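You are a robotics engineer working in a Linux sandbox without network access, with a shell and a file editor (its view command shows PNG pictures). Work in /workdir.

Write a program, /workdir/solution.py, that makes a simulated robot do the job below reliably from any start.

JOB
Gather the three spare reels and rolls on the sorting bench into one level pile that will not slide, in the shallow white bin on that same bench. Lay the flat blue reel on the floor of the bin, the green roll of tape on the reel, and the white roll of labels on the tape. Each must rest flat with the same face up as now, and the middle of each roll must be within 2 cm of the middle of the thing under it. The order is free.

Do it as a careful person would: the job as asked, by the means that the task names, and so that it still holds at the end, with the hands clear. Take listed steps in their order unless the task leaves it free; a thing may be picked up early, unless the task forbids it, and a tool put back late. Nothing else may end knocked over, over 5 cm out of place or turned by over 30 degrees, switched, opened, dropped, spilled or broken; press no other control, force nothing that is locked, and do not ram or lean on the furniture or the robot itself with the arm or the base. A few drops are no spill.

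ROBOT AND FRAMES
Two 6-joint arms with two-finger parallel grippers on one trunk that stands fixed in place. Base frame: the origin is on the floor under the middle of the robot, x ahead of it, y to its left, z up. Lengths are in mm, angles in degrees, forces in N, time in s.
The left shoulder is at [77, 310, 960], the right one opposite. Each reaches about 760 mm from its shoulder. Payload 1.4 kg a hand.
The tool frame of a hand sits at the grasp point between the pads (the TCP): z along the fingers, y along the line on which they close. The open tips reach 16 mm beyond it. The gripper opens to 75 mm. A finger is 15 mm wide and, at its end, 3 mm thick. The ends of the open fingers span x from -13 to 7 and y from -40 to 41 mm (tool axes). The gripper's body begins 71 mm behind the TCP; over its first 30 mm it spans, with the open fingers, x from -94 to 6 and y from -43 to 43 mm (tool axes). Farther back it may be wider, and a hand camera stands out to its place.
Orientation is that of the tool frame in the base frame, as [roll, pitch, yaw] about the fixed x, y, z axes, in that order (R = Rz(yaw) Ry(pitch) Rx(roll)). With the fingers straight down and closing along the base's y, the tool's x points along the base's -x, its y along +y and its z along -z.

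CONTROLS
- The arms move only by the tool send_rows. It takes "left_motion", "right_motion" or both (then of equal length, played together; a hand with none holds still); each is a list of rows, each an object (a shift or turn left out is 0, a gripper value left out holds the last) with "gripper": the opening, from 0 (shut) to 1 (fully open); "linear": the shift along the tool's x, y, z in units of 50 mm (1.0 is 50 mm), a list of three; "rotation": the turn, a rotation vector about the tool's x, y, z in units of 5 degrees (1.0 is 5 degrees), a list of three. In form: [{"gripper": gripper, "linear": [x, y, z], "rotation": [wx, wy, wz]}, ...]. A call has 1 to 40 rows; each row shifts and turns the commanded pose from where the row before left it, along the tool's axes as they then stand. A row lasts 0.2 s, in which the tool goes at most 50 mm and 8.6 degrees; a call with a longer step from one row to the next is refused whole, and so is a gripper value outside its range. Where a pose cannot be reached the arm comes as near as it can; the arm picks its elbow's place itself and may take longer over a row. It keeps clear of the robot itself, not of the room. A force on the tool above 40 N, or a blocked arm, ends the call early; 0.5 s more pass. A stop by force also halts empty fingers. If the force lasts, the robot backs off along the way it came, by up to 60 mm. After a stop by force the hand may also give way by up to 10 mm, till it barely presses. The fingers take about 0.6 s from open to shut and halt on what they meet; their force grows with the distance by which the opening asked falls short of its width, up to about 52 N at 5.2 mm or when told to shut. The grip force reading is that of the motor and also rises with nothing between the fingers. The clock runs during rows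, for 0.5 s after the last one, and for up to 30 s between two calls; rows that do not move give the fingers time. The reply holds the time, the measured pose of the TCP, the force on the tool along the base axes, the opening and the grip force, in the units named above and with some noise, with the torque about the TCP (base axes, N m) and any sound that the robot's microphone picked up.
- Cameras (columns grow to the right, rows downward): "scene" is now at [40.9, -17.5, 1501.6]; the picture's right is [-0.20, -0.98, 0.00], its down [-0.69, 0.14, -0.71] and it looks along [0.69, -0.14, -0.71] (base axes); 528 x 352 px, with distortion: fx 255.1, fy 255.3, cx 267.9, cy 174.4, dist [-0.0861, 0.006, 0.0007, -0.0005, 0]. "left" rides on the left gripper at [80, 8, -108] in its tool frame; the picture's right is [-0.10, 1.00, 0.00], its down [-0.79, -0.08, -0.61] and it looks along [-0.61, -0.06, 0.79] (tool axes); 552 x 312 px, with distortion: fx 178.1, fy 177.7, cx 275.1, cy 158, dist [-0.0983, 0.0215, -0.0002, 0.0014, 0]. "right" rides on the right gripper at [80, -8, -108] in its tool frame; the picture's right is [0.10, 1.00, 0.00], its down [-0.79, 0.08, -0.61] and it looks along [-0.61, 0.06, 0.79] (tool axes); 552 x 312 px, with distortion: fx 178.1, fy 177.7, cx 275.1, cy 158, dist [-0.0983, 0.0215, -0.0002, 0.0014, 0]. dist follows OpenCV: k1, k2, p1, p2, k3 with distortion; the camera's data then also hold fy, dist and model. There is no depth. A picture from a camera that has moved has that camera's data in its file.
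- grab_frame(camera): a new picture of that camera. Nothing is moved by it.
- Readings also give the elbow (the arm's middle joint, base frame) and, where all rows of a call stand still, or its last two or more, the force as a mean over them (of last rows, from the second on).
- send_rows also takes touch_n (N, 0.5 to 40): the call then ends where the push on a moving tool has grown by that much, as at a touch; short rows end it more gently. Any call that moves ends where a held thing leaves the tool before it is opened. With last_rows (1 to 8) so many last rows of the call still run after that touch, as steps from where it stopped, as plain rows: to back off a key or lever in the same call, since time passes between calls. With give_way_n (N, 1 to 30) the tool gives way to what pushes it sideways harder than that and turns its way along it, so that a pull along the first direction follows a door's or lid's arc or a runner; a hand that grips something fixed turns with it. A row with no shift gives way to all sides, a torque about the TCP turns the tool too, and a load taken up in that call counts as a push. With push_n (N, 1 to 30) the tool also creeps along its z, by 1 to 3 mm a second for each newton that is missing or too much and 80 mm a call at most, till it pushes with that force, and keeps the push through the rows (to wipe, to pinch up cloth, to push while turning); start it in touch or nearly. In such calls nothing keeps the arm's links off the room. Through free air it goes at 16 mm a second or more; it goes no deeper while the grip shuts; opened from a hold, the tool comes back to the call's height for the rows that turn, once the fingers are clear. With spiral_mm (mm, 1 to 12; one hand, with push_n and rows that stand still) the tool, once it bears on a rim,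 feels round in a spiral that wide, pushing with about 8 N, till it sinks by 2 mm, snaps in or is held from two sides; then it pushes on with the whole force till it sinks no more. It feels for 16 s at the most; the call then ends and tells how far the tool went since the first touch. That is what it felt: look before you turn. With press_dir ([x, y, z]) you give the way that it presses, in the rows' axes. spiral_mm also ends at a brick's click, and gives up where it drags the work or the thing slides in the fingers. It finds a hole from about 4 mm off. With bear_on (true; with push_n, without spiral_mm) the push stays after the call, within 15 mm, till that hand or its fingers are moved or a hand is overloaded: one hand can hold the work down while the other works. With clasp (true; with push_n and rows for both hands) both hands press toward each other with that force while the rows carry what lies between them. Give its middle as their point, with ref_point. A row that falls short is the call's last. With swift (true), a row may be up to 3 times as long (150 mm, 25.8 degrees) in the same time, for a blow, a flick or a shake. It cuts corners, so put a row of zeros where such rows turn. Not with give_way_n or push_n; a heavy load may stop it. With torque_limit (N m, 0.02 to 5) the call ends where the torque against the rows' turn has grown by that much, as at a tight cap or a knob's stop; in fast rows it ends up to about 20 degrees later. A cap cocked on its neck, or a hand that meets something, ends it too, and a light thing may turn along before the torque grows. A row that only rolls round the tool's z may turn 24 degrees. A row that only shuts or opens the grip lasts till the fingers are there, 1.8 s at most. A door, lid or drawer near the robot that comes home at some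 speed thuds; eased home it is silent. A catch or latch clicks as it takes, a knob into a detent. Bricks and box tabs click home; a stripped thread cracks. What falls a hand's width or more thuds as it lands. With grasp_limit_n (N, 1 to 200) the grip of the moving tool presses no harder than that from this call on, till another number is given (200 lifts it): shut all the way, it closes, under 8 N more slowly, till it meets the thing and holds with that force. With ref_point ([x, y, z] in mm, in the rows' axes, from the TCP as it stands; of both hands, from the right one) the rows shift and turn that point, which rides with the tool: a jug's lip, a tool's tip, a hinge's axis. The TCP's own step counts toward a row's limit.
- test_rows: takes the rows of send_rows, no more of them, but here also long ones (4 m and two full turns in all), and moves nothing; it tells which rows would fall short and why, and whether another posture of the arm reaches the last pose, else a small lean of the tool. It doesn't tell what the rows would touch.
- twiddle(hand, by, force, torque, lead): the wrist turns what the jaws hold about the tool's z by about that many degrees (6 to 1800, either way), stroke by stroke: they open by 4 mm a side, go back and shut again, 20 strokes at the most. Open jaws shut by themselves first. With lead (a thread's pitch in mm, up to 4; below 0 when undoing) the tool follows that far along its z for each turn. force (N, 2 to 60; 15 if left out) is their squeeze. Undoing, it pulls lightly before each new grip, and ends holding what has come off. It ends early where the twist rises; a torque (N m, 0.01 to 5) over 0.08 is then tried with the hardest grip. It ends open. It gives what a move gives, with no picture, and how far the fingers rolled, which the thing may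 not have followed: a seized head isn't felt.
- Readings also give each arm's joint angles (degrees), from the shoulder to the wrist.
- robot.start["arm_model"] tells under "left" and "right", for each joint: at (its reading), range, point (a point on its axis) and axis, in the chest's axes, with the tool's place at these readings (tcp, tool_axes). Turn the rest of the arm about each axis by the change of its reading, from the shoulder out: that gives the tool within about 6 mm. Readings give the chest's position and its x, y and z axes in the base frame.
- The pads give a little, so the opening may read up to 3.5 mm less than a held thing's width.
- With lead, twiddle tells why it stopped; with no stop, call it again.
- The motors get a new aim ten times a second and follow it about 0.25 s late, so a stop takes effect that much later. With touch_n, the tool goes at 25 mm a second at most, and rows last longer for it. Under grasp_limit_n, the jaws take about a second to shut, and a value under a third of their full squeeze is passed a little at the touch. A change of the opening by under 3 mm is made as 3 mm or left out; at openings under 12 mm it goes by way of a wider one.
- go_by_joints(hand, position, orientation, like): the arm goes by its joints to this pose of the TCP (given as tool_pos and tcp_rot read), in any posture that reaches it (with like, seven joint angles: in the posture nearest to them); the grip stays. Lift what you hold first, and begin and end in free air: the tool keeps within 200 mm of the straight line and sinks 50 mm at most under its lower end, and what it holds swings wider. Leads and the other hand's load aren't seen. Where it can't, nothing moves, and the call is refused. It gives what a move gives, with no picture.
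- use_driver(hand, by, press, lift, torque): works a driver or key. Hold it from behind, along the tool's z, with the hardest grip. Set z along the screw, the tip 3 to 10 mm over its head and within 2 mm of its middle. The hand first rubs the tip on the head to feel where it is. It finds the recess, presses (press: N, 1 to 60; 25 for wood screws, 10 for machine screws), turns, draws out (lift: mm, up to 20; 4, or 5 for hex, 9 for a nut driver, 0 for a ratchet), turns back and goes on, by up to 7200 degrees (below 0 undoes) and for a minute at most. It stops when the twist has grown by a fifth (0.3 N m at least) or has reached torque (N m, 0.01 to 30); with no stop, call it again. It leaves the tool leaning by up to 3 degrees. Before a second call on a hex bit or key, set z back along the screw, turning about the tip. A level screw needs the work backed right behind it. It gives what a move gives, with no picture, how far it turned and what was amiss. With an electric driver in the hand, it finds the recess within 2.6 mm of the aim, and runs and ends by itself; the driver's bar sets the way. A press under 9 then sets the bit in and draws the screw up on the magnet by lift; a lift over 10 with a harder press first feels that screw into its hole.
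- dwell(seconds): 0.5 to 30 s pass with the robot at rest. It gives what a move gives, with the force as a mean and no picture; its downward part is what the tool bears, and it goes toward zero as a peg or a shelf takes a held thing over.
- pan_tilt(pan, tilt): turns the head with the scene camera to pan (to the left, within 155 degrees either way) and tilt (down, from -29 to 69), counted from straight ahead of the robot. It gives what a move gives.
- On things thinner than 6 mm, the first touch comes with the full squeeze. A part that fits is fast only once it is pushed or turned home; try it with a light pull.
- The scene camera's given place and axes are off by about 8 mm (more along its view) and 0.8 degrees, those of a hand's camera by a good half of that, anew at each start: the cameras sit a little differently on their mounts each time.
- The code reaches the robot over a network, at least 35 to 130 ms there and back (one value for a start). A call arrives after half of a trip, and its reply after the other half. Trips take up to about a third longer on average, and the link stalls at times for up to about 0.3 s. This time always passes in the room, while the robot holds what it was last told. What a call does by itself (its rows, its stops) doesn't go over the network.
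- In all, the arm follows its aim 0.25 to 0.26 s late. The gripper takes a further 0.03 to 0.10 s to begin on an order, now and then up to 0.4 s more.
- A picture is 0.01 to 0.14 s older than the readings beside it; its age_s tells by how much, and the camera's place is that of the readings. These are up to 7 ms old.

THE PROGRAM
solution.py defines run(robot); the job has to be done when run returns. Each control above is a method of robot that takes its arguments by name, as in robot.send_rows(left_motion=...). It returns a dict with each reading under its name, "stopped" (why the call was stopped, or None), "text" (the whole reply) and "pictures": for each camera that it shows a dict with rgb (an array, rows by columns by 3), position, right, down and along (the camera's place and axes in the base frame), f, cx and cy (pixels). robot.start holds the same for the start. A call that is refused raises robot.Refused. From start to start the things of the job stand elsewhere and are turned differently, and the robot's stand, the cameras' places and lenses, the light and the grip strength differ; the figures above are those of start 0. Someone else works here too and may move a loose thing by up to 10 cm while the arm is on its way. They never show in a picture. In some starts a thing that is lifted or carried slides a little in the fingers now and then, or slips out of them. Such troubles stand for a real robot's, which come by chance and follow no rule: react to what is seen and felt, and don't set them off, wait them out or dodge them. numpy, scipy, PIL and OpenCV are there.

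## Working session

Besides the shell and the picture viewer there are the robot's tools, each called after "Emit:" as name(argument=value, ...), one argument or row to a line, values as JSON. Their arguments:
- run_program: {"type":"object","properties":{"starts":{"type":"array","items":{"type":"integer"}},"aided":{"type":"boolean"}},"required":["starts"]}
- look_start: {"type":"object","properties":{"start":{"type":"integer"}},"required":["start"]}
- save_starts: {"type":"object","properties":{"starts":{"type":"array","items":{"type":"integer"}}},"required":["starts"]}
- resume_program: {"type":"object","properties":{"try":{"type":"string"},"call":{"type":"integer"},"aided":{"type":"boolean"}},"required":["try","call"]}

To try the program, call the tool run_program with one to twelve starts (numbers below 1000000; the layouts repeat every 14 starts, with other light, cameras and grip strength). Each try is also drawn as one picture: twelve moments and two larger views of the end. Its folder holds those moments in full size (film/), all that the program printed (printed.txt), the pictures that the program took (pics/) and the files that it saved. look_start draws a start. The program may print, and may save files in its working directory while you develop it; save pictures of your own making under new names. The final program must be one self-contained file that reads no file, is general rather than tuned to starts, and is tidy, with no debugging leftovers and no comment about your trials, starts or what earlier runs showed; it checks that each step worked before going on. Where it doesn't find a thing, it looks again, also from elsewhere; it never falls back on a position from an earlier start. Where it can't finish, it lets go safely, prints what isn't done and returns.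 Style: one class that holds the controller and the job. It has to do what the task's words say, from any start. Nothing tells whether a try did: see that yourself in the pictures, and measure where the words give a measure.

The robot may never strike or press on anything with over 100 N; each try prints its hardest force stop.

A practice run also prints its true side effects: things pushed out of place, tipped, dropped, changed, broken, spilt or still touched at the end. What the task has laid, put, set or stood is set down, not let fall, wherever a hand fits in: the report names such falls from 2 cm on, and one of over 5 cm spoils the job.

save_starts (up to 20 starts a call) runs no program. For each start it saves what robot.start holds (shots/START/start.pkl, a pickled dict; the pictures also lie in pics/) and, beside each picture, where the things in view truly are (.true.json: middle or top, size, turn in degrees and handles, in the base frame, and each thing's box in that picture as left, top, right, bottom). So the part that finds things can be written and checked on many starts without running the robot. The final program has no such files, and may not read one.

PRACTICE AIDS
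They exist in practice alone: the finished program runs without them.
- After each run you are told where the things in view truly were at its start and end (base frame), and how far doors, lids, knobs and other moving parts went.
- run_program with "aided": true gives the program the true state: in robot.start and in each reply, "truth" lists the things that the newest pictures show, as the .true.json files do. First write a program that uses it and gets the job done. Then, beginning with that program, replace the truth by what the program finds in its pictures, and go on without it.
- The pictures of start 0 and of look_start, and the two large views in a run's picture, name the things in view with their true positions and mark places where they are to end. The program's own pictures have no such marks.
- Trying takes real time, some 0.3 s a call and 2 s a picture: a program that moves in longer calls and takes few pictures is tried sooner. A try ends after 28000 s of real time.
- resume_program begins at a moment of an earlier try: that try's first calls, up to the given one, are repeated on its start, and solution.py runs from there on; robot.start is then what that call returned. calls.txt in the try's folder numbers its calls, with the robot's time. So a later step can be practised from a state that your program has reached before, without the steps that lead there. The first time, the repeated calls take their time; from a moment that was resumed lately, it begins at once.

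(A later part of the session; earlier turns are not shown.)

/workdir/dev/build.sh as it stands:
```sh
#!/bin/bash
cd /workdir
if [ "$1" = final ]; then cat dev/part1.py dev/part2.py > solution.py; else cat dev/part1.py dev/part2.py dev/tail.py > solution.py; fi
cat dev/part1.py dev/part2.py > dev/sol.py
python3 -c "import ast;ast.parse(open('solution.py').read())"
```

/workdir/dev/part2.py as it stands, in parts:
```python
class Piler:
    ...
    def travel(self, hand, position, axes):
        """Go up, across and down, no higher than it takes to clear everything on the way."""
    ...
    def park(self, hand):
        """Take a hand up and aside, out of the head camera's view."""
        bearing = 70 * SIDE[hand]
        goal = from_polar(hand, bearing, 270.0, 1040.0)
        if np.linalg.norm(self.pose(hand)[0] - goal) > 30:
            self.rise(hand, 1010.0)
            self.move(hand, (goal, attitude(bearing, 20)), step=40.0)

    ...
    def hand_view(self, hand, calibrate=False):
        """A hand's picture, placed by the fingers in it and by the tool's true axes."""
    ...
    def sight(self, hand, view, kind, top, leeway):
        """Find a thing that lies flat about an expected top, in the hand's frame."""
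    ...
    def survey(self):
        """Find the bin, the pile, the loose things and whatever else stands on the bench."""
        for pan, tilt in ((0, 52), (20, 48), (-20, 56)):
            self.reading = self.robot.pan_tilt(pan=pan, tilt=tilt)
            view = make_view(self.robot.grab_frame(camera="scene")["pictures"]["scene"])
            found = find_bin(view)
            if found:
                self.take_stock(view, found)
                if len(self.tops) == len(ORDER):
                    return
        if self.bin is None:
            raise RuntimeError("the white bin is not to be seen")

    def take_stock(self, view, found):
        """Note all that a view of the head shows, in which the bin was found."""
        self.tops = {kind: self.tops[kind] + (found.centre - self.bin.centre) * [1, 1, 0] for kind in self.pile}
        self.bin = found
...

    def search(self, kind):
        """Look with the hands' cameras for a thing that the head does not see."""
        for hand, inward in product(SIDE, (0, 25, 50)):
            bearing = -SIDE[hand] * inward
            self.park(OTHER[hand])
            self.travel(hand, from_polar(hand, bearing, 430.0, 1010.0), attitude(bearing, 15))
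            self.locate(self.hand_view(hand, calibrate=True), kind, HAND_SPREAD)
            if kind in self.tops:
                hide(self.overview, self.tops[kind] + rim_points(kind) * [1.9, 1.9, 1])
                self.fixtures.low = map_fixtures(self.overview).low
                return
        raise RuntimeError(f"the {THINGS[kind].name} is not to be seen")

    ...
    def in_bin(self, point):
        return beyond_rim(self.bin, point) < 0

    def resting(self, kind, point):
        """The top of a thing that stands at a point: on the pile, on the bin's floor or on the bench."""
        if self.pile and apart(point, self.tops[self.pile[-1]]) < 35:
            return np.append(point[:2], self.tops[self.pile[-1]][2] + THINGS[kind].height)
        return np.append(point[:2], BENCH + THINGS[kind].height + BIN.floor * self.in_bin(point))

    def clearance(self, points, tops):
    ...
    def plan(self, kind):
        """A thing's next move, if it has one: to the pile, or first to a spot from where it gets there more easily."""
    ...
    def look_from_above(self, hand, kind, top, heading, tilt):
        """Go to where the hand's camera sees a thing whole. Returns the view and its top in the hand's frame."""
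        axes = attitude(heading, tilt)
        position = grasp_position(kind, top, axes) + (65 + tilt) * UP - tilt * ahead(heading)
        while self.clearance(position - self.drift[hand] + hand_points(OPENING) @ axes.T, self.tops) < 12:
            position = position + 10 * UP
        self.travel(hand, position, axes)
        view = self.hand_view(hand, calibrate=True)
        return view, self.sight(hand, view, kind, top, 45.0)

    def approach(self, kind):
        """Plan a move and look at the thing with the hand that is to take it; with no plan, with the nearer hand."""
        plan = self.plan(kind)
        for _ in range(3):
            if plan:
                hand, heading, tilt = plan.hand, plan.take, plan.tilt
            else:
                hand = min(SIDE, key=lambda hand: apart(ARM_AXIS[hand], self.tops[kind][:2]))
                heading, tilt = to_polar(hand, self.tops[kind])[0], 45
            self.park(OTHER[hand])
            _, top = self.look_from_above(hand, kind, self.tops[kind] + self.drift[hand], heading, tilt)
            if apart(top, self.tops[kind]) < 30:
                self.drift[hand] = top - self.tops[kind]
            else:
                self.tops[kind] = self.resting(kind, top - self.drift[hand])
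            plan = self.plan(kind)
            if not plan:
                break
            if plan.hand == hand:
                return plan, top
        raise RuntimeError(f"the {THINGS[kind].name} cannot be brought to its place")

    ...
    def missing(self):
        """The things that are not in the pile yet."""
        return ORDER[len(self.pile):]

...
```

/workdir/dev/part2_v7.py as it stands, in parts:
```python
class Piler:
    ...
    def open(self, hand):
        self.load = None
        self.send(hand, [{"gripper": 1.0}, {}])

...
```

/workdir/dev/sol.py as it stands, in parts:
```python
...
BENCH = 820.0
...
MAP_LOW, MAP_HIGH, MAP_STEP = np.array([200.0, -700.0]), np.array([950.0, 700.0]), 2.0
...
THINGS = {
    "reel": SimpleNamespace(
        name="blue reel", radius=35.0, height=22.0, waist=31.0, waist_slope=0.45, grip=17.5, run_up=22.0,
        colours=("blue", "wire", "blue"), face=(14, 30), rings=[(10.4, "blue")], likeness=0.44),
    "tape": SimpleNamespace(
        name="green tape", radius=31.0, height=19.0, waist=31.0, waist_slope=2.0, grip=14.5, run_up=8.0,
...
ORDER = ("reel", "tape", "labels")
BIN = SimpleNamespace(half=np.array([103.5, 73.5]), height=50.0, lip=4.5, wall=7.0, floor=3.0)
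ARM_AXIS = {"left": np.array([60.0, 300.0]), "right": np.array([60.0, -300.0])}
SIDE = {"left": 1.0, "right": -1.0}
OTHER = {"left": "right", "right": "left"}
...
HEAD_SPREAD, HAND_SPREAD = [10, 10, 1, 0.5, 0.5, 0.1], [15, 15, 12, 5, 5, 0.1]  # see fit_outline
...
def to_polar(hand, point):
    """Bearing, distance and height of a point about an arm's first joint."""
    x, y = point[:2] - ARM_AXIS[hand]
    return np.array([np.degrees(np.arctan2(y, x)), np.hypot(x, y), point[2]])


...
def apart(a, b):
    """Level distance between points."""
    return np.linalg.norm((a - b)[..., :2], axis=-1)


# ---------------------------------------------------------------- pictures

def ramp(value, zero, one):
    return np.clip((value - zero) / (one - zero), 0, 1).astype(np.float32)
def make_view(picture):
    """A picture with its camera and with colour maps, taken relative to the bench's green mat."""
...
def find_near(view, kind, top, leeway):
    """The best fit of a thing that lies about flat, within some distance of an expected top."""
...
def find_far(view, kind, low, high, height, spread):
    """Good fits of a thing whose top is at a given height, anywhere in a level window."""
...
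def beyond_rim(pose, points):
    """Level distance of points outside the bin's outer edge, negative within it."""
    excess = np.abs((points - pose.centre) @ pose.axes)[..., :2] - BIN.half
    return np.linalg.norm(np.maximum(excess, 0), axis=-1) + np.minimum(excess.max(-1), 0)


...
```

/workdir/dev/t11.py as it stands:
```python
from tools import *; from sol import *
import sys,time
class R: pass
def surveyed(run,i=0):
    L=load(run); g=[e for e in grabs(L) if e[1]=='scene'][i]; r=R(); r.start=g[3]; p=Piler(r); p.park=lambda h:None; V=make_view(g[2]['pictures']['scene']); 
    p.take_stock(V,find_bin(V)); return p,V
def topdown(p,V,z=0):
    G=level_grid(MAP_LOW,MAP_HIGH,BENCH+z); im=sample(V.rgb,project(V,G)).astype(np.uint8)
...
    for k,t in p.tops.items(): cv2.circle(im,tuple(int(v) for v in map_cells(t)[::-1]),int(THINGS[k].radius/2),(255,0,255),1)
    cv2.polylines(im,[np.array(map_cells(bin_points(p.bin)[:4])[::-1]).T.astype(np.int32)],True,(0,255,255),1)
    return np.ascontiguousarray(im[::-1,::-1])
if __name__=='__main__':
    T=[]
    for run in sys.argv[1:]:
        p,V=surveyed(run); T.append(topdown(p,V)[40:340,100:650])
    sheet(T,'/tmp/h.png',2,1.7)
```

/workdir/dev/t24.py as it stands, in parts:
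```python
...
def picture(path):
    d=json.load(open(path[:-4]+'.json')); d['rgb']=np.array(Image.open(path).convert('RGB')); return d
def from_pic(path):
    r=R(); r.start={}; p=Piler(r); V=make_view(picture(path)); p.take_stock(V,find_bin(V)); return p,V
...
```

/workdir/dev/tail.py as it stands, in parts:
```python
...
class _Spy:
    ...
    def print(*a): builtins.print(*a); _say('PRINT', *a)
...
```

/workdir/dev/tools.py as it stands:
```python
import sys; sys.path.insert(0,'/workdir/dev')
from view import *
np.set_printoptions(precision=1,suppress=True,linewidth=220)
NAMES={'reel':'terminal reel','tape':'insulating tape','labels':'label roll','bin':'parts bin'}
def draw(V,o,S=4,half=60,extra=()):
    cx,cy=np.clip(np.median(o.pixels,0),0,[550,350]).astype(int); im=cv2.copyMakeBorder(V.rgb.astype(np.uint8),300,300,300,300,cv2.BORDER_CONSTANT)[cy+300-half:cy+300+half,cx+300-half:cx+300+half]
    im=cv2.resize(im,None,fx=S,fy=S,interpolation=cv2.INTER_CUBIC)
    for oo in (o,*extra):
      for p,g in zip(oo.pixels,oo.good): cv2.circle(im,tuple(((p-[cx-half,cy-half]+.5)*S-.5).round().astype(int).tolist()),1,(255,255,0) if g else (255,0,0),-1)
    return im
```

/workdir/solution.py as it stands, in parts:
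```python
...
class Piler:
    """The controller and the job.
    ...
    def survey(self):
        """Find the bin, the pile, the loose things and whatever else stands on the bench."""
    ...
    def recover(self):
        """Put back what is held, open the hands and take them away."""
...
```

```bash
cd /workdir; sed -n '421,$p' dev/part2.py; cat dev/tail.py
```

```text
                self.drift[hand] = top - self.tops[kind]
            else:
                self.tops[kind] = self.resting(kind, top - self.drift[hand])
            plan = self.plan(kind)
            if not plan:
                break
            if plan.hand == hand:
                return plan, top
        raise RuntimeError(f"the {THINGS[kind].name} cannot be brought to its place")

    def pick(self, kind, plan, top):
        """Come down short of a thing, slide the fingers forward round it and close them."""
        def aim(offset):
            return grasp_position(kind, top, axes, plan.short) + offset

        hand, axes = plan.hand, attitude(plan.take, plan.tilt)
        back = -max(THINGS[kind].run_up - plan.short, 0) * ahead(plan.take)
        self.travel(hand, aim(back + 45 * UP), axes)
        sighted, top = top, self.sight(hand, self.hand_view(hand), kind, top, 25.0)
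        if apart(sighted, top) > 15:
            raise RuntimeError(f"the {THINGS[kind].name} has moved")
        for offset, tolerance in ((back + 25 * UP, (6, 2.5, 8)), (back, (5, 1.0, 3)), (0, (3.5, 1.5, 3))):
            for _ in range(3):
                self.settle(hand, aim(offset), axes, tolerance)
                if self.bears(hand):
                    raise RuntimeError(f"the {hand} hand has come down on something")
                top = self.track(hand, kind, top)
                if np.all(np.abs(heading_frame(axes) @ (aim(offset) - self.pose(hand)[0])) < 1.4 * np.array(tolerance)):
                    break
        self.send(hand, [{"gripper": 0.0}, {}], grasp_limit_n=SQUEEZE)
        if not -12 < self.gap(hand) - 2 * THINGS[kind].radius < 2:
            raise RuntimeError(f"the fingers did not close on the {THINGS[kind].name}")
        position, axes = self.pose(hand)
        self.load = SimpleNamespace(kind=kind, hand=hand, origin=top, heading=plan.take, tilt=plan.tilt,
                                    centre=(top - position) @ axes * [1, 0, 1], axes=axes.T)

    def draw(self, kind, plan, top):
        """Slide a far thing toward the arm."""
        self.pick(kind, plan, top)
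        position, axes = self.pose(plan.hand)
        shift = plan.top - self.tops.pop(kind)
        self.move(plan.hand, (position + shift + 2 * UP, axes), step=10.0)
        self.let_go()
        self.inspect(kind, plan, top + shift, plan.take)

    def load_pose(self, top, heading):
        """The pose that brings the held thing's top to a point, level or, at the end of the arm's reach, nearly so."""
        axes = attitude(heading, self.load.tilt)
        lean = Rotation.from_matrix(turn_between(axes @ self.load.axes[:, 2], UP)).as_rotvec(degrees=True)
        level = turn(lean * min(1, 8 / max(np.linalg.norm(lean), 1e-6))) @ axes
        for extra in (0, 2, 4, 6):
            axes = level @ turn([0, -extra, 0])
            position = top - axes @ self.load.centre
            if self.stretch(self.load.hand, position, axes) < FULL_STRETCH:
                break
        return position, axes

    def set_down(self, top, heading, anyhow=False):
        """Lower the held thing till it rests with its top at about a point, and let go."""
        hand = self.load.hand
        position, axes = self.load_pose(top - CREEP * ahead(to_polar(hand, top)[0]), heading)
        self.move(hand, self.within_reach(hand, np.append(position[:2], self.pose(hand)[0][2]), axes))
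        if abs(self.lower(hand, position, axes)) > 14 and not anyhow:
            raise RuntimeError(f"the {THINGS[self.load.kind].name} did not come to rest at the right height")
        self.let_go()

    def let_go(self):
        hand = self.load.hand
        self.release(hand)
        self.rise(hand, self.pose(hand)[0][2] + 35)

    def inspect(self, kind, plan, expected, heading):
        """Measure where a thing has come to lie; in the bin, against the bin in the same picture."""
        self.tops[kind] = plan.top
        view, top = self.look_from_above(plan.hand, kind, expected, heading, plan.tilt)
        if self.in_bin(plan.top):
            self.align_to_bin(plan.hand, view)
        self.tops[kind] = self.resting(kind, top - self.drift[plan.hand])
        return top - self.drift[plan.hand]

    def carry(self, kind, plan, top):
        """Take a thing to the pile, or to a spot on its way there, and check how it lies."""
        hand = plan.hand
        self.pick(kind, plan, top)
        del self.tops[kind]
        target = plan.top + self.drift[hand]
        if not plan.last:
            stand_off = 30 * UP
        elif self.pile:
            stand_off = (30 + plan.tilt) * UP
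        else:
            stand_off = (BIN.height + 25) * UP - 45 * ahead(plan.put)
        self.travel(hand, *self.load_pose(target + stand_off, plan.put))
        view = self.hand_view(hand)
        self.measure_load(view)
        if plan.last:
            target = self.sight_goal(hand, view, kind)
        self.set_down(target, plan.put, anyhow=not plan.last)
        if self.in_place(kind, self.inspect(kind, plan, target, plan.put)):
            self.pile.append(kind)

    def recover(self):
        """Put back what is held, open the hands and take them away."""
        if self.load:
            load = self.load
            self.travel(load.hand, *self.load_pose(load.origin + 25 * UP, load.heading))
            self.set_down(load.origin, load.heading, anyhow=True)
        for hand in SIDE:
            if self.gap(hand) < OPENING - 2:
                self.release(hand)
            self.park(hand)

    # ------------------------------------------------------------ the job

    def advance(self, kind):
        """Bring a thing one step nearer to its place in the pile."""
        if kind not in self.tops:
            self.search(kind)
        if not self.pile:
            self.choose_site()
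        top = self.tops[kind]
        if self.in_place(kind, top) and not self.grasps(kind, top, THINGS[kind].run_up):
            self.pile.append(kind)
        else:
            plan, top = self.approach(kind)
            (self.draw if plan.short else self.carry)(kind, plan, top)

    def missing(self):
        """The things that are not in the pile yet."""
        return ORDER[len(self.pile):]

    def build(self):
        """Add the missing things to the pile, from the bottom up."""
        for _ in range(MOST_MOVES):
            if self.missing():
                self.advance(self.missing()[0])

    def attempt(self, step):
        """Whether a step goes through."""
        try:
            step()
        except (RuntimeError, self.robot.Refused) as trouble:
            print(f"Trouble: {trouble}.")
            return False
        return True

    def work(self):
        """Survey the bench and pile what is missing, till a survey finds the pile whole."""
        for _ in range(MOST_ROUNDS):
            if self.attempt(self.recover) and self.attempt(self.survey):
                if not self.missing():
                    break
                self.attempt(self.build)
        for _ in range(3):
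            if self.attempt(self.recover):
                break
        names = ", ".join(THINGS[kind].name for kind in self.missing())
        print(f"Not piled in the white bin: {names}." if names else "The pile is in the white bin.")


def run(robot):
    Piler(robot).work()


# ======== development only
import pickle as _pk, time as _tm, traceback as _tb
_LOG = []; _TXT = []; _ST = {'depth': 0, 'truth': {}, 'pic': None, 'npic': 0}
np.set_printoptions(precision=1, suppress=True, linewidth=250)
_NM = {'reel': 'terminal reel', 'tape': 'insulating tape', 'labels': 'label roll', 'bin': 'parts bin'}
def _say(*a): _TXT.append('  ' * _ST['depth'] + ' '.join(str(x) for x in a))
def _short(v):
    if isinstance(v, np.ndarray):
        if v.shape == (3, 3): return 'R(h%.0f t%.1f r%.1f)' % (np.degrees(np.arctan2(-v[0, 1], v[1, 1])), np.degrees(np.arccos(np.clip(-v[2, 2], -1, 1))), np.degrees(v[2, 1]))
        return str(v) if v.size < 7 else 'arr'
    if isinstance(v, SimpleNamespace):
        if hasattr(v, 'rgb'): return 'view'
        return '{' + ' '.join(f'{k}={_short(x)}' for k, x in vars(v).items()) + '}'
    if isinstance(v, (tuple, list)): return '(' + ', '.join(_short(x) for x in v) + ')'
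    if isinstance(v, float): return '%.1f' % v
    return str(v)
class _Spy:
    def __init__(s, r): s.r = r; s.start = r.start; s.Refused = r.Refused; s.n = 0; s.last = r.start
    def __getattr__(s, name):
        def call(**k):
            r = getattr(s.r, name)(**k); s.n += 1
            for t in r.get('truth', []): _ST['truth'][t['name']] = t
            if name == 'grab_frame':
                _ST['npic'] += 1; _ST['pic'] = _ST['npic']
                _LOG.append(('grab', k['camera'], r, s.last, dict(_ST['truth']), _ST['npic']))
                _say('#%d PIC %d %s' % (s.n, _ST['npic'], k['camera']), *['%s%s t%s' % (a, np.array(t['centre']), t['tilt']) for a, b in _NM.items() for t in r.get('truth', []) if t['name'] == b])
            else:
                s.last = r; _LOG.append((name, k, r))
                for h in SIDE:
                    if h + '_motion' in k:
                        _say('#%d' % s.n, 't%.1f' % r['time'], h[0], len(k[h + '_motion']), 'rows ->', np.array(r[h + '_tool_pos']), 'F', np.array(r[h + '_contact_force']), 'gap', r[h + '_finger_gap'], r[h + '_gripper_force'], r['stopped'] or '', *[x for x in r if 'reach' in x or 'sound' in x or 'heard' in x], *([r['text'][-200:]] if r['stopped'] else []))
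            return r
        return call
def _trace(name):
    f = getattr(Piler, name)
    def g(self, *a, **k):
        _say(name, *[_short(x) for x in a]); _ST['depth'] += 1
        try:
            v = f(self, *a, **k)
            if v is not None: _say('=>', _short(v))
            return v
        except Exception as e:
            _say('!!', repr(e)); raise
        finally: _ST['depth'] -= 1
    setattr(Piler, name, g)
for _n in ('rise settle travel park sight track measure_load sight_goal align_to_bin survey plan look_from_above approach pick set_down carry recover draw choose_site search inspect hover lower').split():
    if hasattr(Piler, _n): _trace(_n)
_fit = fit_outline
def fit_outline(view, outline, centre, axes, spread, slack=8.0):
    o = _fit(view, outline, centre, axes, spread, slack)
    what = getattr(outline, 'args', ['bin'])[0]
    _LOG.append(('fit', _ST['pic'], what, o, {k: getattr(view, k) for k in ('origin', 'axes')}, (centre, axes, spread, slack)))
    if (o.quality > .4 and (slack != 8 or what == 'bin')) or spread[0] in (4, 5): _say('fit', what, 'q%.2f' % o.quality, o.centre, 'moved', o.centre - centre, 'n', np.degrees(o.axes[:2, 2]))
    return o
_near = find_near
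def find_near(view, kind, top, leeway):
    _LOG.append(('near', _ST['pic'], kind, top, leeway, view.origin, view.axes, np.packbits(view.shown > .5)))
    global _say
    keep = _say; _say = lambda *a: None
    try: o = _near(view, kind, top, leeway)
    finally: _say = keep
    _say('near', kind, 'q%.2f' % o.quality, o.centre, 'n', np.degrees(o.axes[:2, 2]))
    return o
def run(robot):
    import builtins
    global print
    def print(*a): builtins.print(*a); _say('PRINT', *a)
    p = Piler(_Spy(robot))
    try: p.work()
    except Exception: builtins.print(_tb.format_exc()[-900:])
    finally:
        builtins.print('time', p.reading['time'], 'pics', _ST['npic'], 'calls', p.robot.n)
        open('trace.txt', 'w').write('\n'.join(_TXT) + '\n'); _pk.dump(_LOG, open('log.pkl', 'wb'))
```

```bash
cd /workdir; cat dev/t24.py | head -40; ls runs/024_start1046 runs/024_start1046/pics | head -120; cat runs/024_start1046/printed.txt; sed -n 30,70p runs/024_start1046/calls.txt | cut -c1-160
```

```text
from t11 import *
import json,glob
from PIL import Image
def picture(path):
    d=json.load(open(path[:-4]+'.json')); d['rgb']=np.array(Image.open(path).convert('RGB')); return d
def from_pic(path):
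    r=R(); r.start={}; p=Piler(r); V=make_view(picture(path)); p.take_stock(V,find_bin(V)); return p,V
if __name__=='__main__':
    p,V=from_pic(sorted(glob.glob('runs/018_start1009/pics/*_scene.png'))[-1]); print(p.tops,p.bin.centre)
    sheet([topdown(p,V)[30:330,80:500]],'/tmp/h.png',1,2.4)
    print(p.grasps('reel',p.tops['reel'],22),p.draws('reel'))
runs/024_start1046:
calls.txt
film
film.png
pics
printed.txt
solution.py

runs/024_start1046/pics:
000_left.json
000_left.png
000_right.json
000_right.png
000_scene.json
000_scene.png
006_scene.json
006_scene.png
008_left.json
008_left.png
011_left.json
011_left.png
016_scene.json
016_scene.png
019_left.json
019_left.png
021_left.json
021_left.png
023_left.json
023_left.png
026_left.json
026_left.png
029_left.json
029_left.png
038_scene.json
038_scene.png
041_left.json
041_left.png
043_left.json
043_left.png
045_left.json
045_left.png
047_left.json
047_left.png
051_left.json
051_left.png
061_scene.json
061_scene.png
064_left.json
064_left.png
070_scene.json
070_scene.png
073_left.json
073_left.png
079_scene.json
079_scene.png
082_left.json
082_left.png
088_scene.json
088_scene.png
091_left.json
091_left.png
097_scene.json
097_scene.png
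100_left.json
100_left.png
106_scene.json
106_scene.png
108_left.json
108_left.png
114_scene.json
114_scene.png
116_left.json
116_left.png
122_scene.json
122_scene.png
124_left.json
124_left.png
130_scene.json
130_scene.png
132_left.json
132_left.png
Trouble: the blue reel is not where it was.
Trouble: the blue reel slipped out of the fingers.
Trouble: the blue reel slipped out of the fingers.
Trouble: the blue reel is not where it was.
Trouble: the blue reel is not where it was.
Trouble: the blue reel is not where it was.
Trouble: the blue reel is not where it was.
Trouble: the blue reel is not where it was.
Trouble: the blue reel is not where it was.
Trouble: the blue reel is not where it was.
Trouble: the blue reel is not where it was.
Trouble: the blue reel is not where it was.
Not piled in the white bin: blue reel, green tape, white label roll.
30 51.8 s pan_tilt
31 51.8 s grab_frame
32 59.6 s send_rows
33 59.7 s grab_frame
34 61.1 s send_rows
35 61.2 s grab_frame
36 62.4 s send_rows
37 62.5 s grab_frame
38 63.7 s send_rows
39 63.8 s grab_frame
40 65.0 s send_rows
41 65.9 s send_rows
42 66.0 s grab_frame
43 67.4 s send_rows
44 69.0 s send_rows
45 71.7 s send_rows
46 73.1 s send_rows
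47 75.1 s send_rows
48 80.9 s send_rows
49 82.0 s pan_tilt
50 82.0 s grab_frame
51 90.4 s send_rows
52 90.5 s grab_frame
53 92.0 s send_rows
54 93.0 s send_rows
55 97.7 s send_rows
56 98.8 s pan_tilt
57 98.9 s grab_frame
58 107.4 s send_rows
59 107.5 s grab_frame
60 109.0 s send_rows
61 109.9 s send_rows
62 114.7 s send_rows
63 115.8 s pan_tilt
64 115.8 s grab_frame
65 124.2 s send_rows
66 124.3 s grab_frame
67 125.8 s send_rows
68 126.9 s send_rows
69 131.6 s send_rows
70 132.7 s pan_tilt
```

View /workdir/runs/024_start1046/pics/061_scene.png

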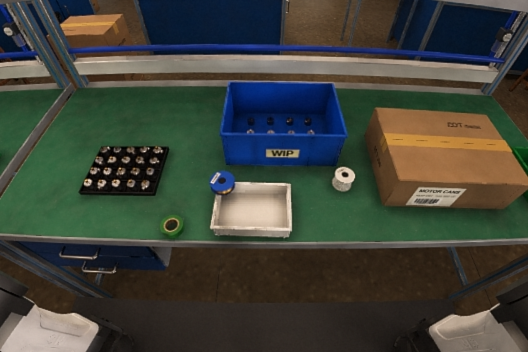

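```bash
cd /workdir; cat dev/t11.py | head -40; cat > dev/t40.py <<'E'
from t24 import *
for n in ('061','070','079','088'):
    p,V=from_pic(f'runs/024_start1046/pics/{n}_scene.png')
    V=make_view(picture(f'runs/024_start1046/pics/{n}_scene.png'))
    print(n,'bin',p.bin.centre,p.tops)
    for z in (BENCH+22,BENCH+72):
        for f in find_far(V,'reel',MAP_LOW,MAP_HIGH,z,HEAD_SPREAD):
            print('  z',z,f.centre,'q %.2f'%f.quality,'beyond %.1f'%beyond_rim(p.bin,f.centre))
E
PYTHONPATH=dev python3 dev/t40.py
```

```text
from tools import *; from sol import *
import sys,time
class R: pass
def surveyed(run,i=0):
    L=load(run); g=[e for e in grabs(L) if e[1]=='scene'][i]; r=R(); r.start=g[3]; p=Piler(r); p.park=lambda h:None; V=make_view(g[2]['pictures']['scene']); 
    p.take_stock(V,find_bin(V)); return p,V
def topdown(p,V,z=0):
    G=level_grid(MAP_LOW,MAP_HIGH,BENCH+z); im=sample(V.rgb,project(V,G)).astype(np.uint8)
    for d,c in zip([d for d,_ in p.fixtures.tall+p.fixtures.low],((255,0,0),(255,255,0),(255,160,0),(0,200,255),(255,255,255))):
        cv2.drawContours(im,cv2.findContours((d<=0).astype(np.uint8),cv2.RETR_LIST,1)[0],-1,c,1)
    for k,t in p.tops.items(): cv2.circle(im,tuple(int(v) for v in map_cells(t)[::-1]),int(THINGS[k].radius/2),(255,0,255),1)
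    cv2.polylines(im,[np.array(map_cells(bin_points(p.bin)[:4])[::-1]).T.astype(np.int32)],True,(0,255,255),1)
    return np.ascontiguousarray(im[::-1,::-1])
if __name__=='__main__':
    T=[]
    for run in sys.argv[1:]:
        p,V=surveyed(run); T.append(topdown(p,V)[40:340,100:650])
    sheet(T,'/tmp/h.png',2,1.7)Traceback (most recent call last):
  File "/workdir/dev/t40.py", line 1, in <module>
    from t24 import *
  File "/workdir/dev/t24.py", line 1, in <module>
    from t11 import *
  File "/workdir/dev/t11.py", line 1, in <module>
    from tools import *; from sol import *
    ^^^^^^^^^^^^^^^^^^^
  File "/workdir/dev/tools.py", line 2, in <module>
    from view import *
  File "/workdir/dev/view.py", line 1, in <module>
    import pickle,numpy as np,cv2
ModuleNotFoundError: No module named 'cv2'
```

View /workdir/runs/024_start1046/pics/064_left.png

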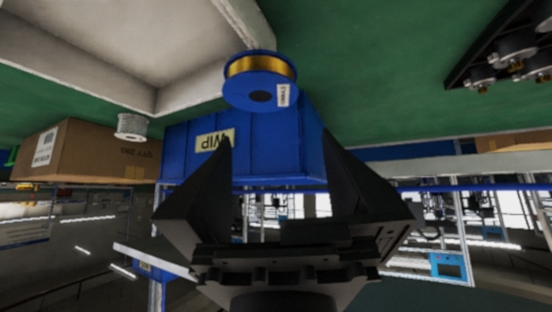

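```bash
cd /workdir; python3 dev/t40.py
```

```text
061 bin [417.5  41.9 871.9] {'reel': array([518.5, 136.6, 842. ]), 'tape': array([371.8, 261.8, 839. ]), 'labels': array([ 524.2, -227.5,  865. ])}
  z 842.0 [518.5 136.6 842.2] q 0.58 beyond 24.6
  z 892.0 [482.3 128.5 891.8] q 0.62 beyond -11.3
070 bin [417.5  41.9 871.9] {'reel': array([518.7, 136.6, 842. ]), 'tape': array([371.8, 261.7, 839. ]), 'labels': array([ 524.2, -227.5,  865. ])}
  z 842.0 [518.7 136.6 842.2] q 0.56 beyond 24.7
  z 892.0 [482.4 128.5 891.8] q 0.63 beyond -11.3
079 bin [417.5  41.9 871.8] {'reel': array([518.6, 136.6, 842. ]), 'tape': array([371.7, 261.7, 839. ]), 'labels': array([ 524.2, -227.5,  865. ])}
  z 842.0 [518.6 136.6 842.2] q 0.58 beyond 24.7
  z 892.0 [482.3 128.5 891.8] q 0.62 beyond -11.4
088 bin [417.5  41.9 871.9] {'reel': array([518.6, 136.6, 842. ]), 'tape': array([371.7, 261.7, 839. ]), 'labels': array([ 524.2, -227.5,  865. ])}
  z 842.0 [518.6 136.6 842.2] q 0.57 beyond 24.6
  z 892.0 [482.3 128.5 891.8] q 0.62 beyond -11.4
```

```bash
cd /workdir; cp dev/part2.py dev/part2_v8.py; cp dev/part1.py dev/part1_v8.py; python3 - <<'E'
s=open('dev/part2.py').read()
def rep(a,b):
    global s
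    assert s.count(a)==1,a
    s=s.replace(a,b)
rep('''                if len(self.tops) == len(ORDER):
                    return
        if self.bin is None:
            raise RuntimeError("the white bin is not to be seen")
''','''                if len(self.tops) == len(ORDER):
                    break
        if self.bin is None:
            raise RuntimeError("the white bin is not to be seen")
        for kind in self.missing():
            if kind in self.tops:
                self.check_rim(kind)
''')
rep('''    def search(self, kind):
''','''    def check_rim(self, kind):
        """Have a hand look whether a thing lies on the bin's rim; to the head it seems to lie behind that wall."""
        top, eye = self.tops[kind], self.overview.origin
        perch = top + (eye - top) * (BENCH + BIN.height + THINGS[kind].height - top[2]) / (eye[2] - top[2])
        if self.over_rim(perch):
            hand = nearer_hand(perch)
            expected = perch + self.drift[hand]
            view = self.look_from_above(hand, kind, expected, to_polar(hand, perch)[0], 30)
            fit = find_near(view, kind, expected, 25.0)
            if fit.quality > 0.45 and abs(fit.centre[2] - expected[2]) < BIN.height / 2:
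                self.tops[kind] = perch

    def search(self, kind):
''')
rep('''    def resting(self, kind, point):
        """The top of a thing that stands at a point: on the pile, on the bin's floor or on the bench."""
        if self.pile and apart(point, self.tops[self.pile[-1]]) < 35:
            return np.append(point[:2], self.tops[self.pile[-1]][2] + THINGS[kind].height)
        return np.append(point[:2], BENCH + THINGS[kind].height + BIN.floor * self.in_bin(point))
''','''    def over_rim(self, point):
        """Whether the bin's rim could bear a thing that has its middle at a point."""
        return -25 < beyond_rim(self.bin, point) < 5

    def resting(self, kind, point):
        """The top of a thing that is seen at a point: on the pile, on the bin's rim or floor, or on the bench."""
        height = THINGS[kind].height
        if self.pile and apart(point, self.tops[self.pile[-1]]) < 35:
            return np.append(point[:2], self.tops[self.pile[-1]][2] + height)
        if self.over_rim(point) and point[2] - height > BENCH + BIN.height / 2:
            return np.append(point[:2], BENCH + BIN.height + height)
        return np.append(point[:2], BENCH + BIN.floor * self.in_bin(point) + height)
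''')
rep('''        """Go to where the hand's camera sees a thing whole. Returns the view and its top in the hand's frame."""
''','''        """Go to where the hand's camera sees a thing whole, and return its view."""
''')
rep('''        self.travel(hand, position, axes)
        view = self.hand_view(hand, calibrate=True)
        return view, self.sight(hand, view, kind, top, 45.0)
''','''        self.park(OTHER[hand])
        self.travel(hand, position, axes)
        return self.hand_view(hand, calibrate=True)
''')
rep('''                hand = min(SIDE, key=lambda hand: apart(ARM_AXIS[hand], self.tops[kind][:2]))
''','''                hand = nearer_hand(self.tops[kind])
''')
rep('''            self.park(OTHER[hand])
            _, top = self.look_from_above(hand, kind, self.tops[kind] + self.drift[hand], heading, tilt)
''','''            expected = self.tops[kind] + self.drift[hand]
            top = self.sight(hand, self.look_from_above(hand, kind, expected, heading, tilt), kind, expected, 45.0)
''')
rep('''        view, top = self.look_from_above(plan.hand, kind, expected, heading, plan.tilt)
''','''        view = self.look_from_above(plan.hand, kind, expected, heading, plan.tilt)
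        top = self.sight(plan.hand, view, kind, expected, 45.0)
''')
open('dev/part2.py','w').write(s)
s=open('dev/part1.py').read()
rep('''    return np.linalg.norm((a - b)[..., :2], axis=-1)
''','''    return np.linalg.norm((a - b)[..., :2], axis=-1)


def nearer_hand(point):
    return min(SIDE, key=lambda hand: to_polar(hand, point)[1])
''')
open('dev/part1.py','w').write(s)
s=open('dev/tail.py').read()
s=s.replace("hover lower'","hover lower check_rim'")
open('dev/tail.py','w').write(s)
E
dev/build.sh; awk 'length>120' dev/sol.py; cat dev/t33.py
```

```text
from t11 import *
import glob
runs={}
for d in sorted(glob.glob('runs/01[0-36]_*')): runs[int(d.split('start')[1])%14]=d.split('/')[1]
for lay,run in sorted(runs.items()):
    p,V=surveyed(run); s=''; t0=time.time()
    for step in range(8):
        if not p.missing(): break
        k=p.missing()[0]
        if not p.pile: p.choose_site()
        pl=p.plan(k)
        if not pl: s+=' NONE'; break
        s+=' | %s %s t%d h%.0f s%d c%.1f'%(k,pl.hand[0],pl.tilt,pl.take,pl.short,pl.cost); p.tops[k]=pl.top
        if getattr(pl,'last',False): p.pile.append(k)
    print(lay,s,'%.1fs'%(time.time()-t0))
```

```bash
cd /workdir; cat > dev/t41.py <<'E'
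from t24 import *
for d in sorted(glob.glob('runs/02[34]_*')):
    for f in sorted(glob.glob(d+'/pics/*_scene.png'))[1:2]:
        p,V=from_pic(f); out=[]
        for kind,top in p.tops.items():
            eye=V.origin
            perch = top + (eye - top) * (BENCH + BIN.height + THINGS[kind].height - top[2]) / (eye[2] - top[2])
            out.append('%s %.0f%s'%(kind,beyond_rim(p.bin,perch),'*' if p.over_rim(perch) else ''))
        print(d,int(d.split('start')[1])%14,out)
E
python3 dev/t41.py
```

```text
runs/023_start1022 0 ['reel 207', 'tape 174', 'labels 56']
runs/023_start1023 1 ['reel 161', 'tape 146', 'labels 187']
runs/023_start1024 2 ['reel 210', 'tape 244', 'labels 64']
runs/023_start1026 4 ['reel 140', 'tape 260', 'labels 96']
runs/023_start1028 6 ['reel 111', 'tape 150', 'labels 34']
runs/023_start1029 7 ['reel 186', 'tape 87', 'labels 71']
runs/023_start1030 8 ['reel 62', 'tape 198', 'labels 138']
runs/023_start1031 9 ['reel 171', 'tape 73', 'labels 98']
runs/023_start1033 11 ['reel 140', 'tape 58', 'labels 112']
runs/023_start1034 12 ['reel 133', 'tape 146', 'labels 141']
runs/023_start1035 13 ['reel 153', 'tape 93', 'labels 146']
runs/023_start1037 1 ['reel 151', 'tape 142', 'labels 174']
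runs/024_start1036 0 ['reel 205', 'tape 175', 'labels 55']
runs/024_start1038 2 ['reel 207', 'tape 244', 'labels 62']
runs/024_start1039 3 ['reel 93', 'tape 107', 'labels 152']
runs/024_start1041 5 ['reel 64', 'tape 237', 'labels 77']
runs/024_start1042 6 ['reel 112', 'tape 152', 'labels 34']
runs/024_start1043 7 ['reel 179', 'tape 85', 'labels 66']
runs/024_start1044 8 ['reel 60', 'tape 199', 'labels 143']
runs/024_start1045 9 ['reel 172', 'tape 70', 'labels 98']
runs/024_start1046 10 ['reel 98', 'tape 94', 'labels 146']
runs/024_start1047 11 ['reel 133', 'tape 56', 'labels 101']
runs/024_start1049 13 ['reel 150', 'tape 91', 'labels 145']
runs/024_start1051 1 ['reel 153', 'tape 142', 'labels 180']
```

Emit:
resume_program(
  try="024_start1046",
  call=48,
  aided=true,
)

```text
start 1046: the program ran to its end; ended at 192 s after 100 calls; force stops 0; side effects: none; picture: runs/025_start1046/film.png
truly, at the start (base frame, mm): terminal reel middle [479.0, 254.0, 831.0], turned -173.0 degrees; parts bin middle [410.0, 36.0, 845.0], turned -91.0 degrees; insulating tape middle [361.0, 254.0, 829.0], turned 153.0 degrees; label roll middle [519.0, -236.0, 842.0], turned 119.0 degrees; pinion motor middle [488.0, 359.0, 841.0], turned 166.0 degrees; pinion motor middle [493.0, 404.0, 841.0], turned 27.0 degrees; pinion motor middle [539.0, 358.0, 841.0], turned 27.0 degrees; pinion motor middle [492.0, 452.0, 841.0], turned 57.0 degrees; pinion motor middle [582.0, 357.0, 841.0], turned -103.0 degrees; pinion motor middle [536.0, 451.0, 841.0], turned 131.0 degrees; pinion motor middle [488.0, 496.0, 841.0], turned 158.0 degrees; pinion motor middle [583.0, 403.0, 841.0], turned -122.0 degrees; sealed motor can carton middle [580.0, -550.0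, 885.0], turned -92.0 degrees; parts tray middle [560.0, 450.0, 828.0], turned -90.0 degrees; pinion motor middle [628.0, 356.0, 841.0], turned -103.0 degrees; pinion motor middle [538.0, 496.0, 841.0], turned 46.0 degrees
truly, at the end (base frame, mm): terminal reel middle [402.0, 38.0, 835.0], turned 180.0 degrees; parts bin middle [410.0, 36.0, 845.0], turned -91.0 degrees; insulating tape middle [401.0, 42.0, 855.0], turned 125.0 degrees; label roll middle [398.0, 38.0, 887.0], turned 152.0 degrees; pinion motor middle [488.0, 496.0, 841.0], turned 158.0 degrees; pinion motor middle [492.0, 543.0, 841.0], turned 64.0 degrees; pinion motor middle [492.0, 452.0, 841.0], turned 57.0 degrees; pinion motor middle [493.0, 404.0, 841.0], turned 27.0 degrees; pinion motor middle [488.0, 359.0, 841.0], turned 166.0 degrees; pinion motor middle [539.0, 540.0, 841.0], turned -58.0 degrees; pinion motor middle [538.0, 496.0, 841.0], turned 46.0 degrees; pinion motor middle [536.0, 451.0, 841.0], turned 131.0 degrees; pinion motor middle [537.0, 405.0, 841.0], turned 96.0 degrees; sealed motor can carton middle [580.0, -550.0, 885.0], turned -92.0 degrees
The pile is in the white bin.
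time 192.1 pics 25 calls 100
```

View /workdir/runs/025_start1046/film.png

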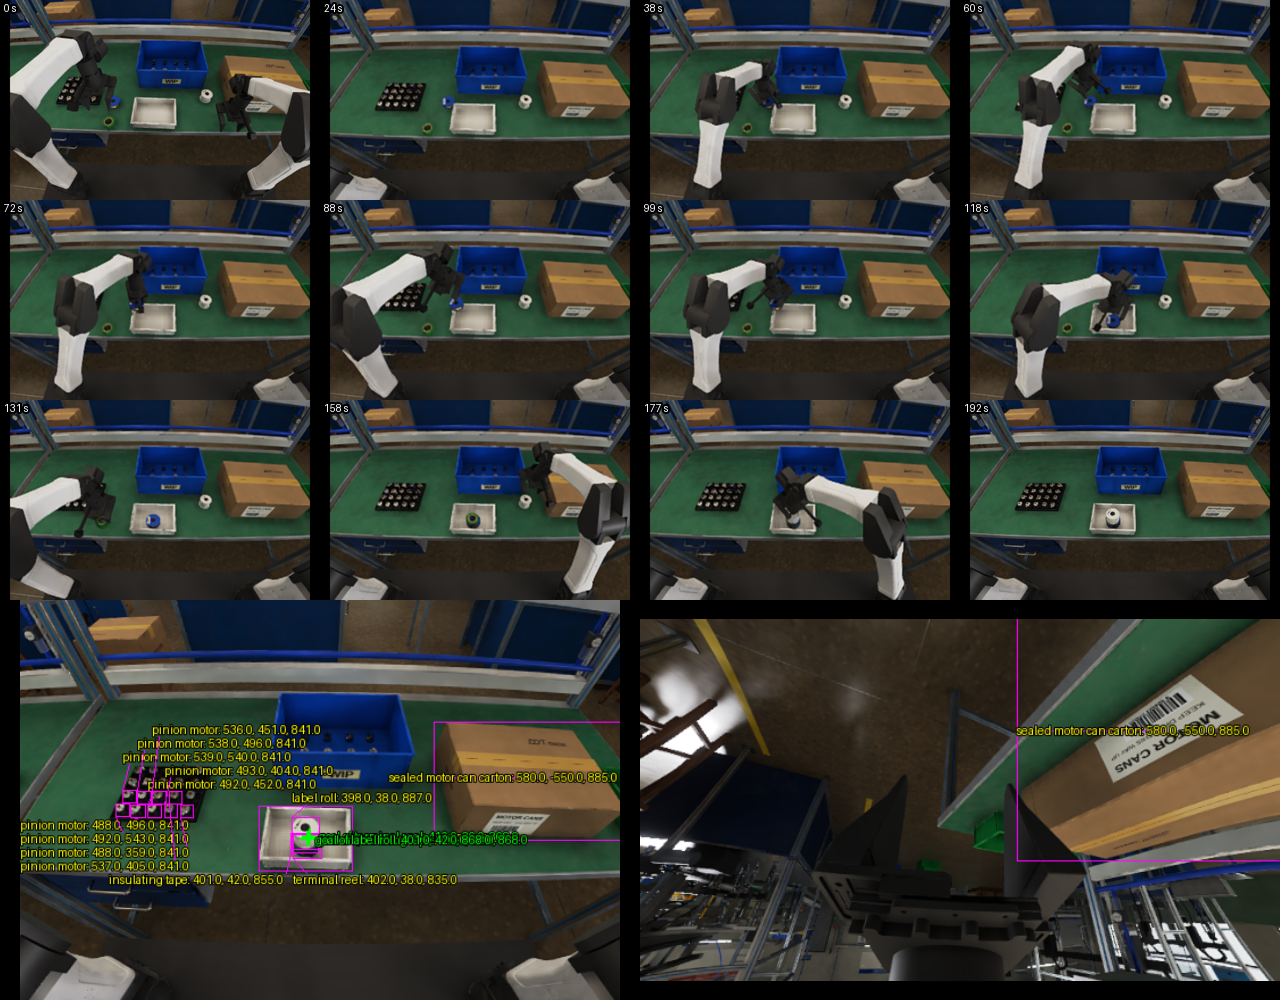

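```bash
cd /workdir; ls runs/025_start1046; head -90 runs/025_start1046/trace.txt | cut -c1-220
```

```text
calls.txt
film
film.png
log.pkl
pics
printed.txt
solution.py
trace.txt
recover
  park left
  park right
survey
  #2 PIC 1 scene reel[472. 122. 881.] t0 tape[361. 254. 829.] t0 labels[ 519. -236.  842.] t0 bin[410.  36. 845.] t0
  fit bin q0.88 [417.5  41.9 871.8] moved [-4.5 -0.1  1.8] n [ 0.  -0.1]
  fit reel q0.58 [518.5 136.7 842.2] moved [-0.1 -0.   0.1] n [-0.2  0.1]
  fit tape q0.69 [372.  261.8 839. ] moved [ 0. -0. -0.] n [-0.1 -0.1]
  fit labels q1.00 [ 524.2 -227.5  864.6] moved [ 0.1 -0.1 -0.2] n [ 0. -0.]
  check_rim reel
    look_from_above left reel [481.3 126.1 892. ] -22.4 30
      park right
      travel left [448.1 139.9 986.9] R(h-22 t30.0 r0.0)
        rise left 1040.0
        #3 t87.6 l 20 rows -> [443.3 137.9 987.5] F [-2.2  2.1  0.2] gap 75.0 0.1 
      #4 PIC 2 left reel[472. 122. 881.] t0 tape[361. 254. 829.] t0 labels[ 519. -236.  842.] t0 bin[410.  36. 845.] t0
      fit 75.0 q0.94 [3.8 0.4 1.5] moved [-0.2  0.4  1.5] n [0. 0.]
      => view
    near reel q0.85 [480.2 111.3 902. ] n [-4.9  2.3]
  check_rim tape
  check_rim labels
choose_site
approach reel
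  plan reel
    => {cost=2.9 hand=left tilt=15 take=-37.4 short=0 put=-20.8 top=[417.5  41.9 845. ] last=True}
  look_from_above left reel [481.3 126.1 892. ] -37.4 15
    park right
    travel left [467.  137.1 971.8] R(h-37 t15.0 r0.0)
      rise left 987.5
      #5 t89.7 l 6 rows -> [469.9 135.7 974.8] F [-6.5  1.4 -2.2] gap 75.0 0.1 
    #6 PIC 3 left reel[472. 122. 881.] t0 tape[361. 254. 829.] t0 labels[ 519. -236.  842.] t0 bin[410.  36. 845.] t0
    fit 75.0 q0.83 [4.  0.6 2.2] moved [-0.  -1.4 -1.8] n [0. 0.]
    => view
  sight left view reel [481.3 126.1 892. ] 45.0
    near reel q0.91 [479.  112.3 896.4] n [-4.2  1.7]
    => [473.1 114.7 895.2]
  plan reel
    => {cost=2.8 hand=left tilt=15 take=-39.2 short=0 put=-22.7 top=[417.5  41.9 845. ] last=True}
  => ({cost=2.8 hand=left tilt=15 take=-39.2 short=0 put=-22.7 top=[417.5  41.9 845. ] last=True}, [473.1 114.7 895.2])
carry reel {cost=2.8 hand=left tilt=15 take=-39.2 short=0 put=-22.7 top=[417.5  41.9 845. ] last=True} [473.1 114.7 895.2]
  pick reel {cost=2.8 hand=left tilt=15 take=-39.2 short=0 put=-22.7 top=[417.5  41.9 845. ] last=True} [473.1 114.7 895.2]
    travel left [453.6 130.5 940. ] R(h-39 t15.0 r0.0)
      rise left 974.8
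      #7 t91.1 l 3 rows -> [455.8 133.9 932.2] F [ 5.7 -1.8  1. ] gap 75.0 0.0 
    #8 PIC 4 left reel[472. 122. 881.] t0 tape[361. 254. 829.] t0 labels[ 519. -236.  842.] t0 bin[410.  36. 845.] t0
    sight left view reel [473.1 114.7 895.2] 25.0
      near reel q0.92 [473.  111.6 897. ] n [-0.7  0.6]
      => [472.6 112.  896.6]
    settle left [453.1 127.8 921.4] R(h-39 t15.0 r0.0) (6, 2.5, 8)
      #9 t92.2 l 2 rows -> [452.  126.9 921. ] F [ 5.9 -2.   1.2] gap 75.0 0.0 
    track left reel [472.6 112.  896.6]
      #10 PIC 5 left reel[472. 122. 881.] t0 tape[361. 254. 829.] t0 labels[ 519. -236.  842.] t0 bin[410.  36. 845.] t0
      fit reel q0.85 [472.6 111.8 898.3] moved [-0.  -0.2  1.7] n [-0.   0.1]
      => [472.6 111.8 898.2]
    settle left [453.1 127.7 898. ] R(h-39 t15.0 r0.0) (5, 1.0, 3)
      #11 t93.5 l 3 rows -> [453.5 125.5 905.8] F [ 1.6 -0.7  0.7] gap 75.0 0.1 
      #12 t94.4 l 2 rows -> [453.5 126.5 902.3] F [-0.4  0.   1.6] gap 75.0 0.0 
      #13 t95.4 l 2 rows -> [452.4 127.4 895.8] F [-3.   1.2  0.5] gap 75.0 0.1 
    track left reel [472.6 111.8 898.2]
      #14 PIC 6 left reel[472. 122. 881.] t0 tape[361. 254. 829.] t0 labels[ 519. -236.  842.] t0 bin[410.  36. 845.] t0
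      fit reel q0.80 [473.8 112.9 897.5] moved [ 1.2  1.1 -0.8] n [-0.5 -0. ]
      => [473.8 112.9 897.3]
    settle left [454.4 128.8 897.1] R(h-39 t15.0 r0.0) (5, 1.0, 3)
      #15 t96.5 l 2 rows -> [453.4 128.  895.9] F [-0.4  0.6  0.9] gap 75.0 0.0 
      #16 t97.5 l 2 rows -> [453.5 128.4 895.9] F [-3.4  1.  -1.5] gap 75.0 0.0 
    track left reel [473.8 112.9 897.3]
      #17 PIC 7 left reel[472. 122. 881.] t0 tape[361. 254. 829.] t0 labels[ 519. -236.  842.] t0 bin[410.  36. 845.] t0
      fit reel q0.81 [474.3 113.2 897.2] moved [ 0.4  0.2 -0.2] n [-0.1  0.1]
      => [474.3 113.1 897.1]
    settle left [471.8 115.1 896.8] R(h-39 t15.0 r0.0) (3.5, 1.5, 3)
      #18 t98.7 l 3 rows -> [473.3 117.4 897.5] F [-5.4  4.1 -0.8] gap 75.0 0.0 
      #19 t99.7 l 2 rows -> [472.5 116.  897.2] F [-1.8  1.5 -0.3] gap 75.0 0.0 
    track left reel [474.3 113.1 897.1]
      #20 PIC 8 left reel[475. 123. 881.] t0 tape[361. 254. 829.] t0 labels[ 519. -236.  842.] t0 bin[410.  36. 845.] t0
      fit reel q0.76 [475.8 112.5 898.4] moved [ 1.6 -0.7  1.4] n [-0.1 -0.4]
      => [475.8 112.5 898.5]
    #21 t101.0 l 2 rows -> [472.8 115.8 897.1] F [-5.5  2.7  0.6] gap 68.2 24.6 
  travel left [363.6  49.5 921.9] R(h-23 t15.2 r-0.3)
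    rise left 921.1
      #22 t102.2 l 3 rows -> [471.2 116.1 914.9] F [-3.3  0.8 -2.5] gap 68.2 24.8 
      #23 t103.1 l 2 rows -> [471.6 116.4 916.1] F [ 1.8 -1.7 -2.1] gap 68.2 24.5 
    #24 t105.7 l 10 rows -> [366.   48.1 921.8] F [ 3.9 -3.1 -0.3] gap 68.2 24.6 
  #25 PIC 9 left reel[372.  62. 903.] t3 tape[361. 254. 829.] t0 labels[ 519. -236.  842.] t0 bin[410.  36. 845.] t0
  measure_load view
    fit reel q0.83 [371.2  45.7 921.7] moved [ 1.1 -0.6 -1.5] n [0.4 0.6]
    fit reel q0.83 [371.2  45.7 921.6] moved [ 1.1 -0.7  3.4] n [0.4 0.6]
    fit reel q0.26 [368.3  47.6 908.8] moved [-1.8  1.2 -4.4] n [-4.5 -0.4]
    fit reel q0.27 [369.5  46.4 905.1] moved [-0.5  0.1 -3.1] n [-1.7  0.5]
  sight_goal left view reel
    align_to_bin left view
```

```bash
cd /workdir; dev/build.sh; cat >> solution.py <<'E'

Piler.over_rim = lambda self, point: True
def _work(self):
    self.recover(); self.survey()
    print({k: round(float(t[2] - THINGS[k].height - BENCH)) for k, t in self.tops.items()})
Piler.work = _work
E
```

```text
(no output)
```

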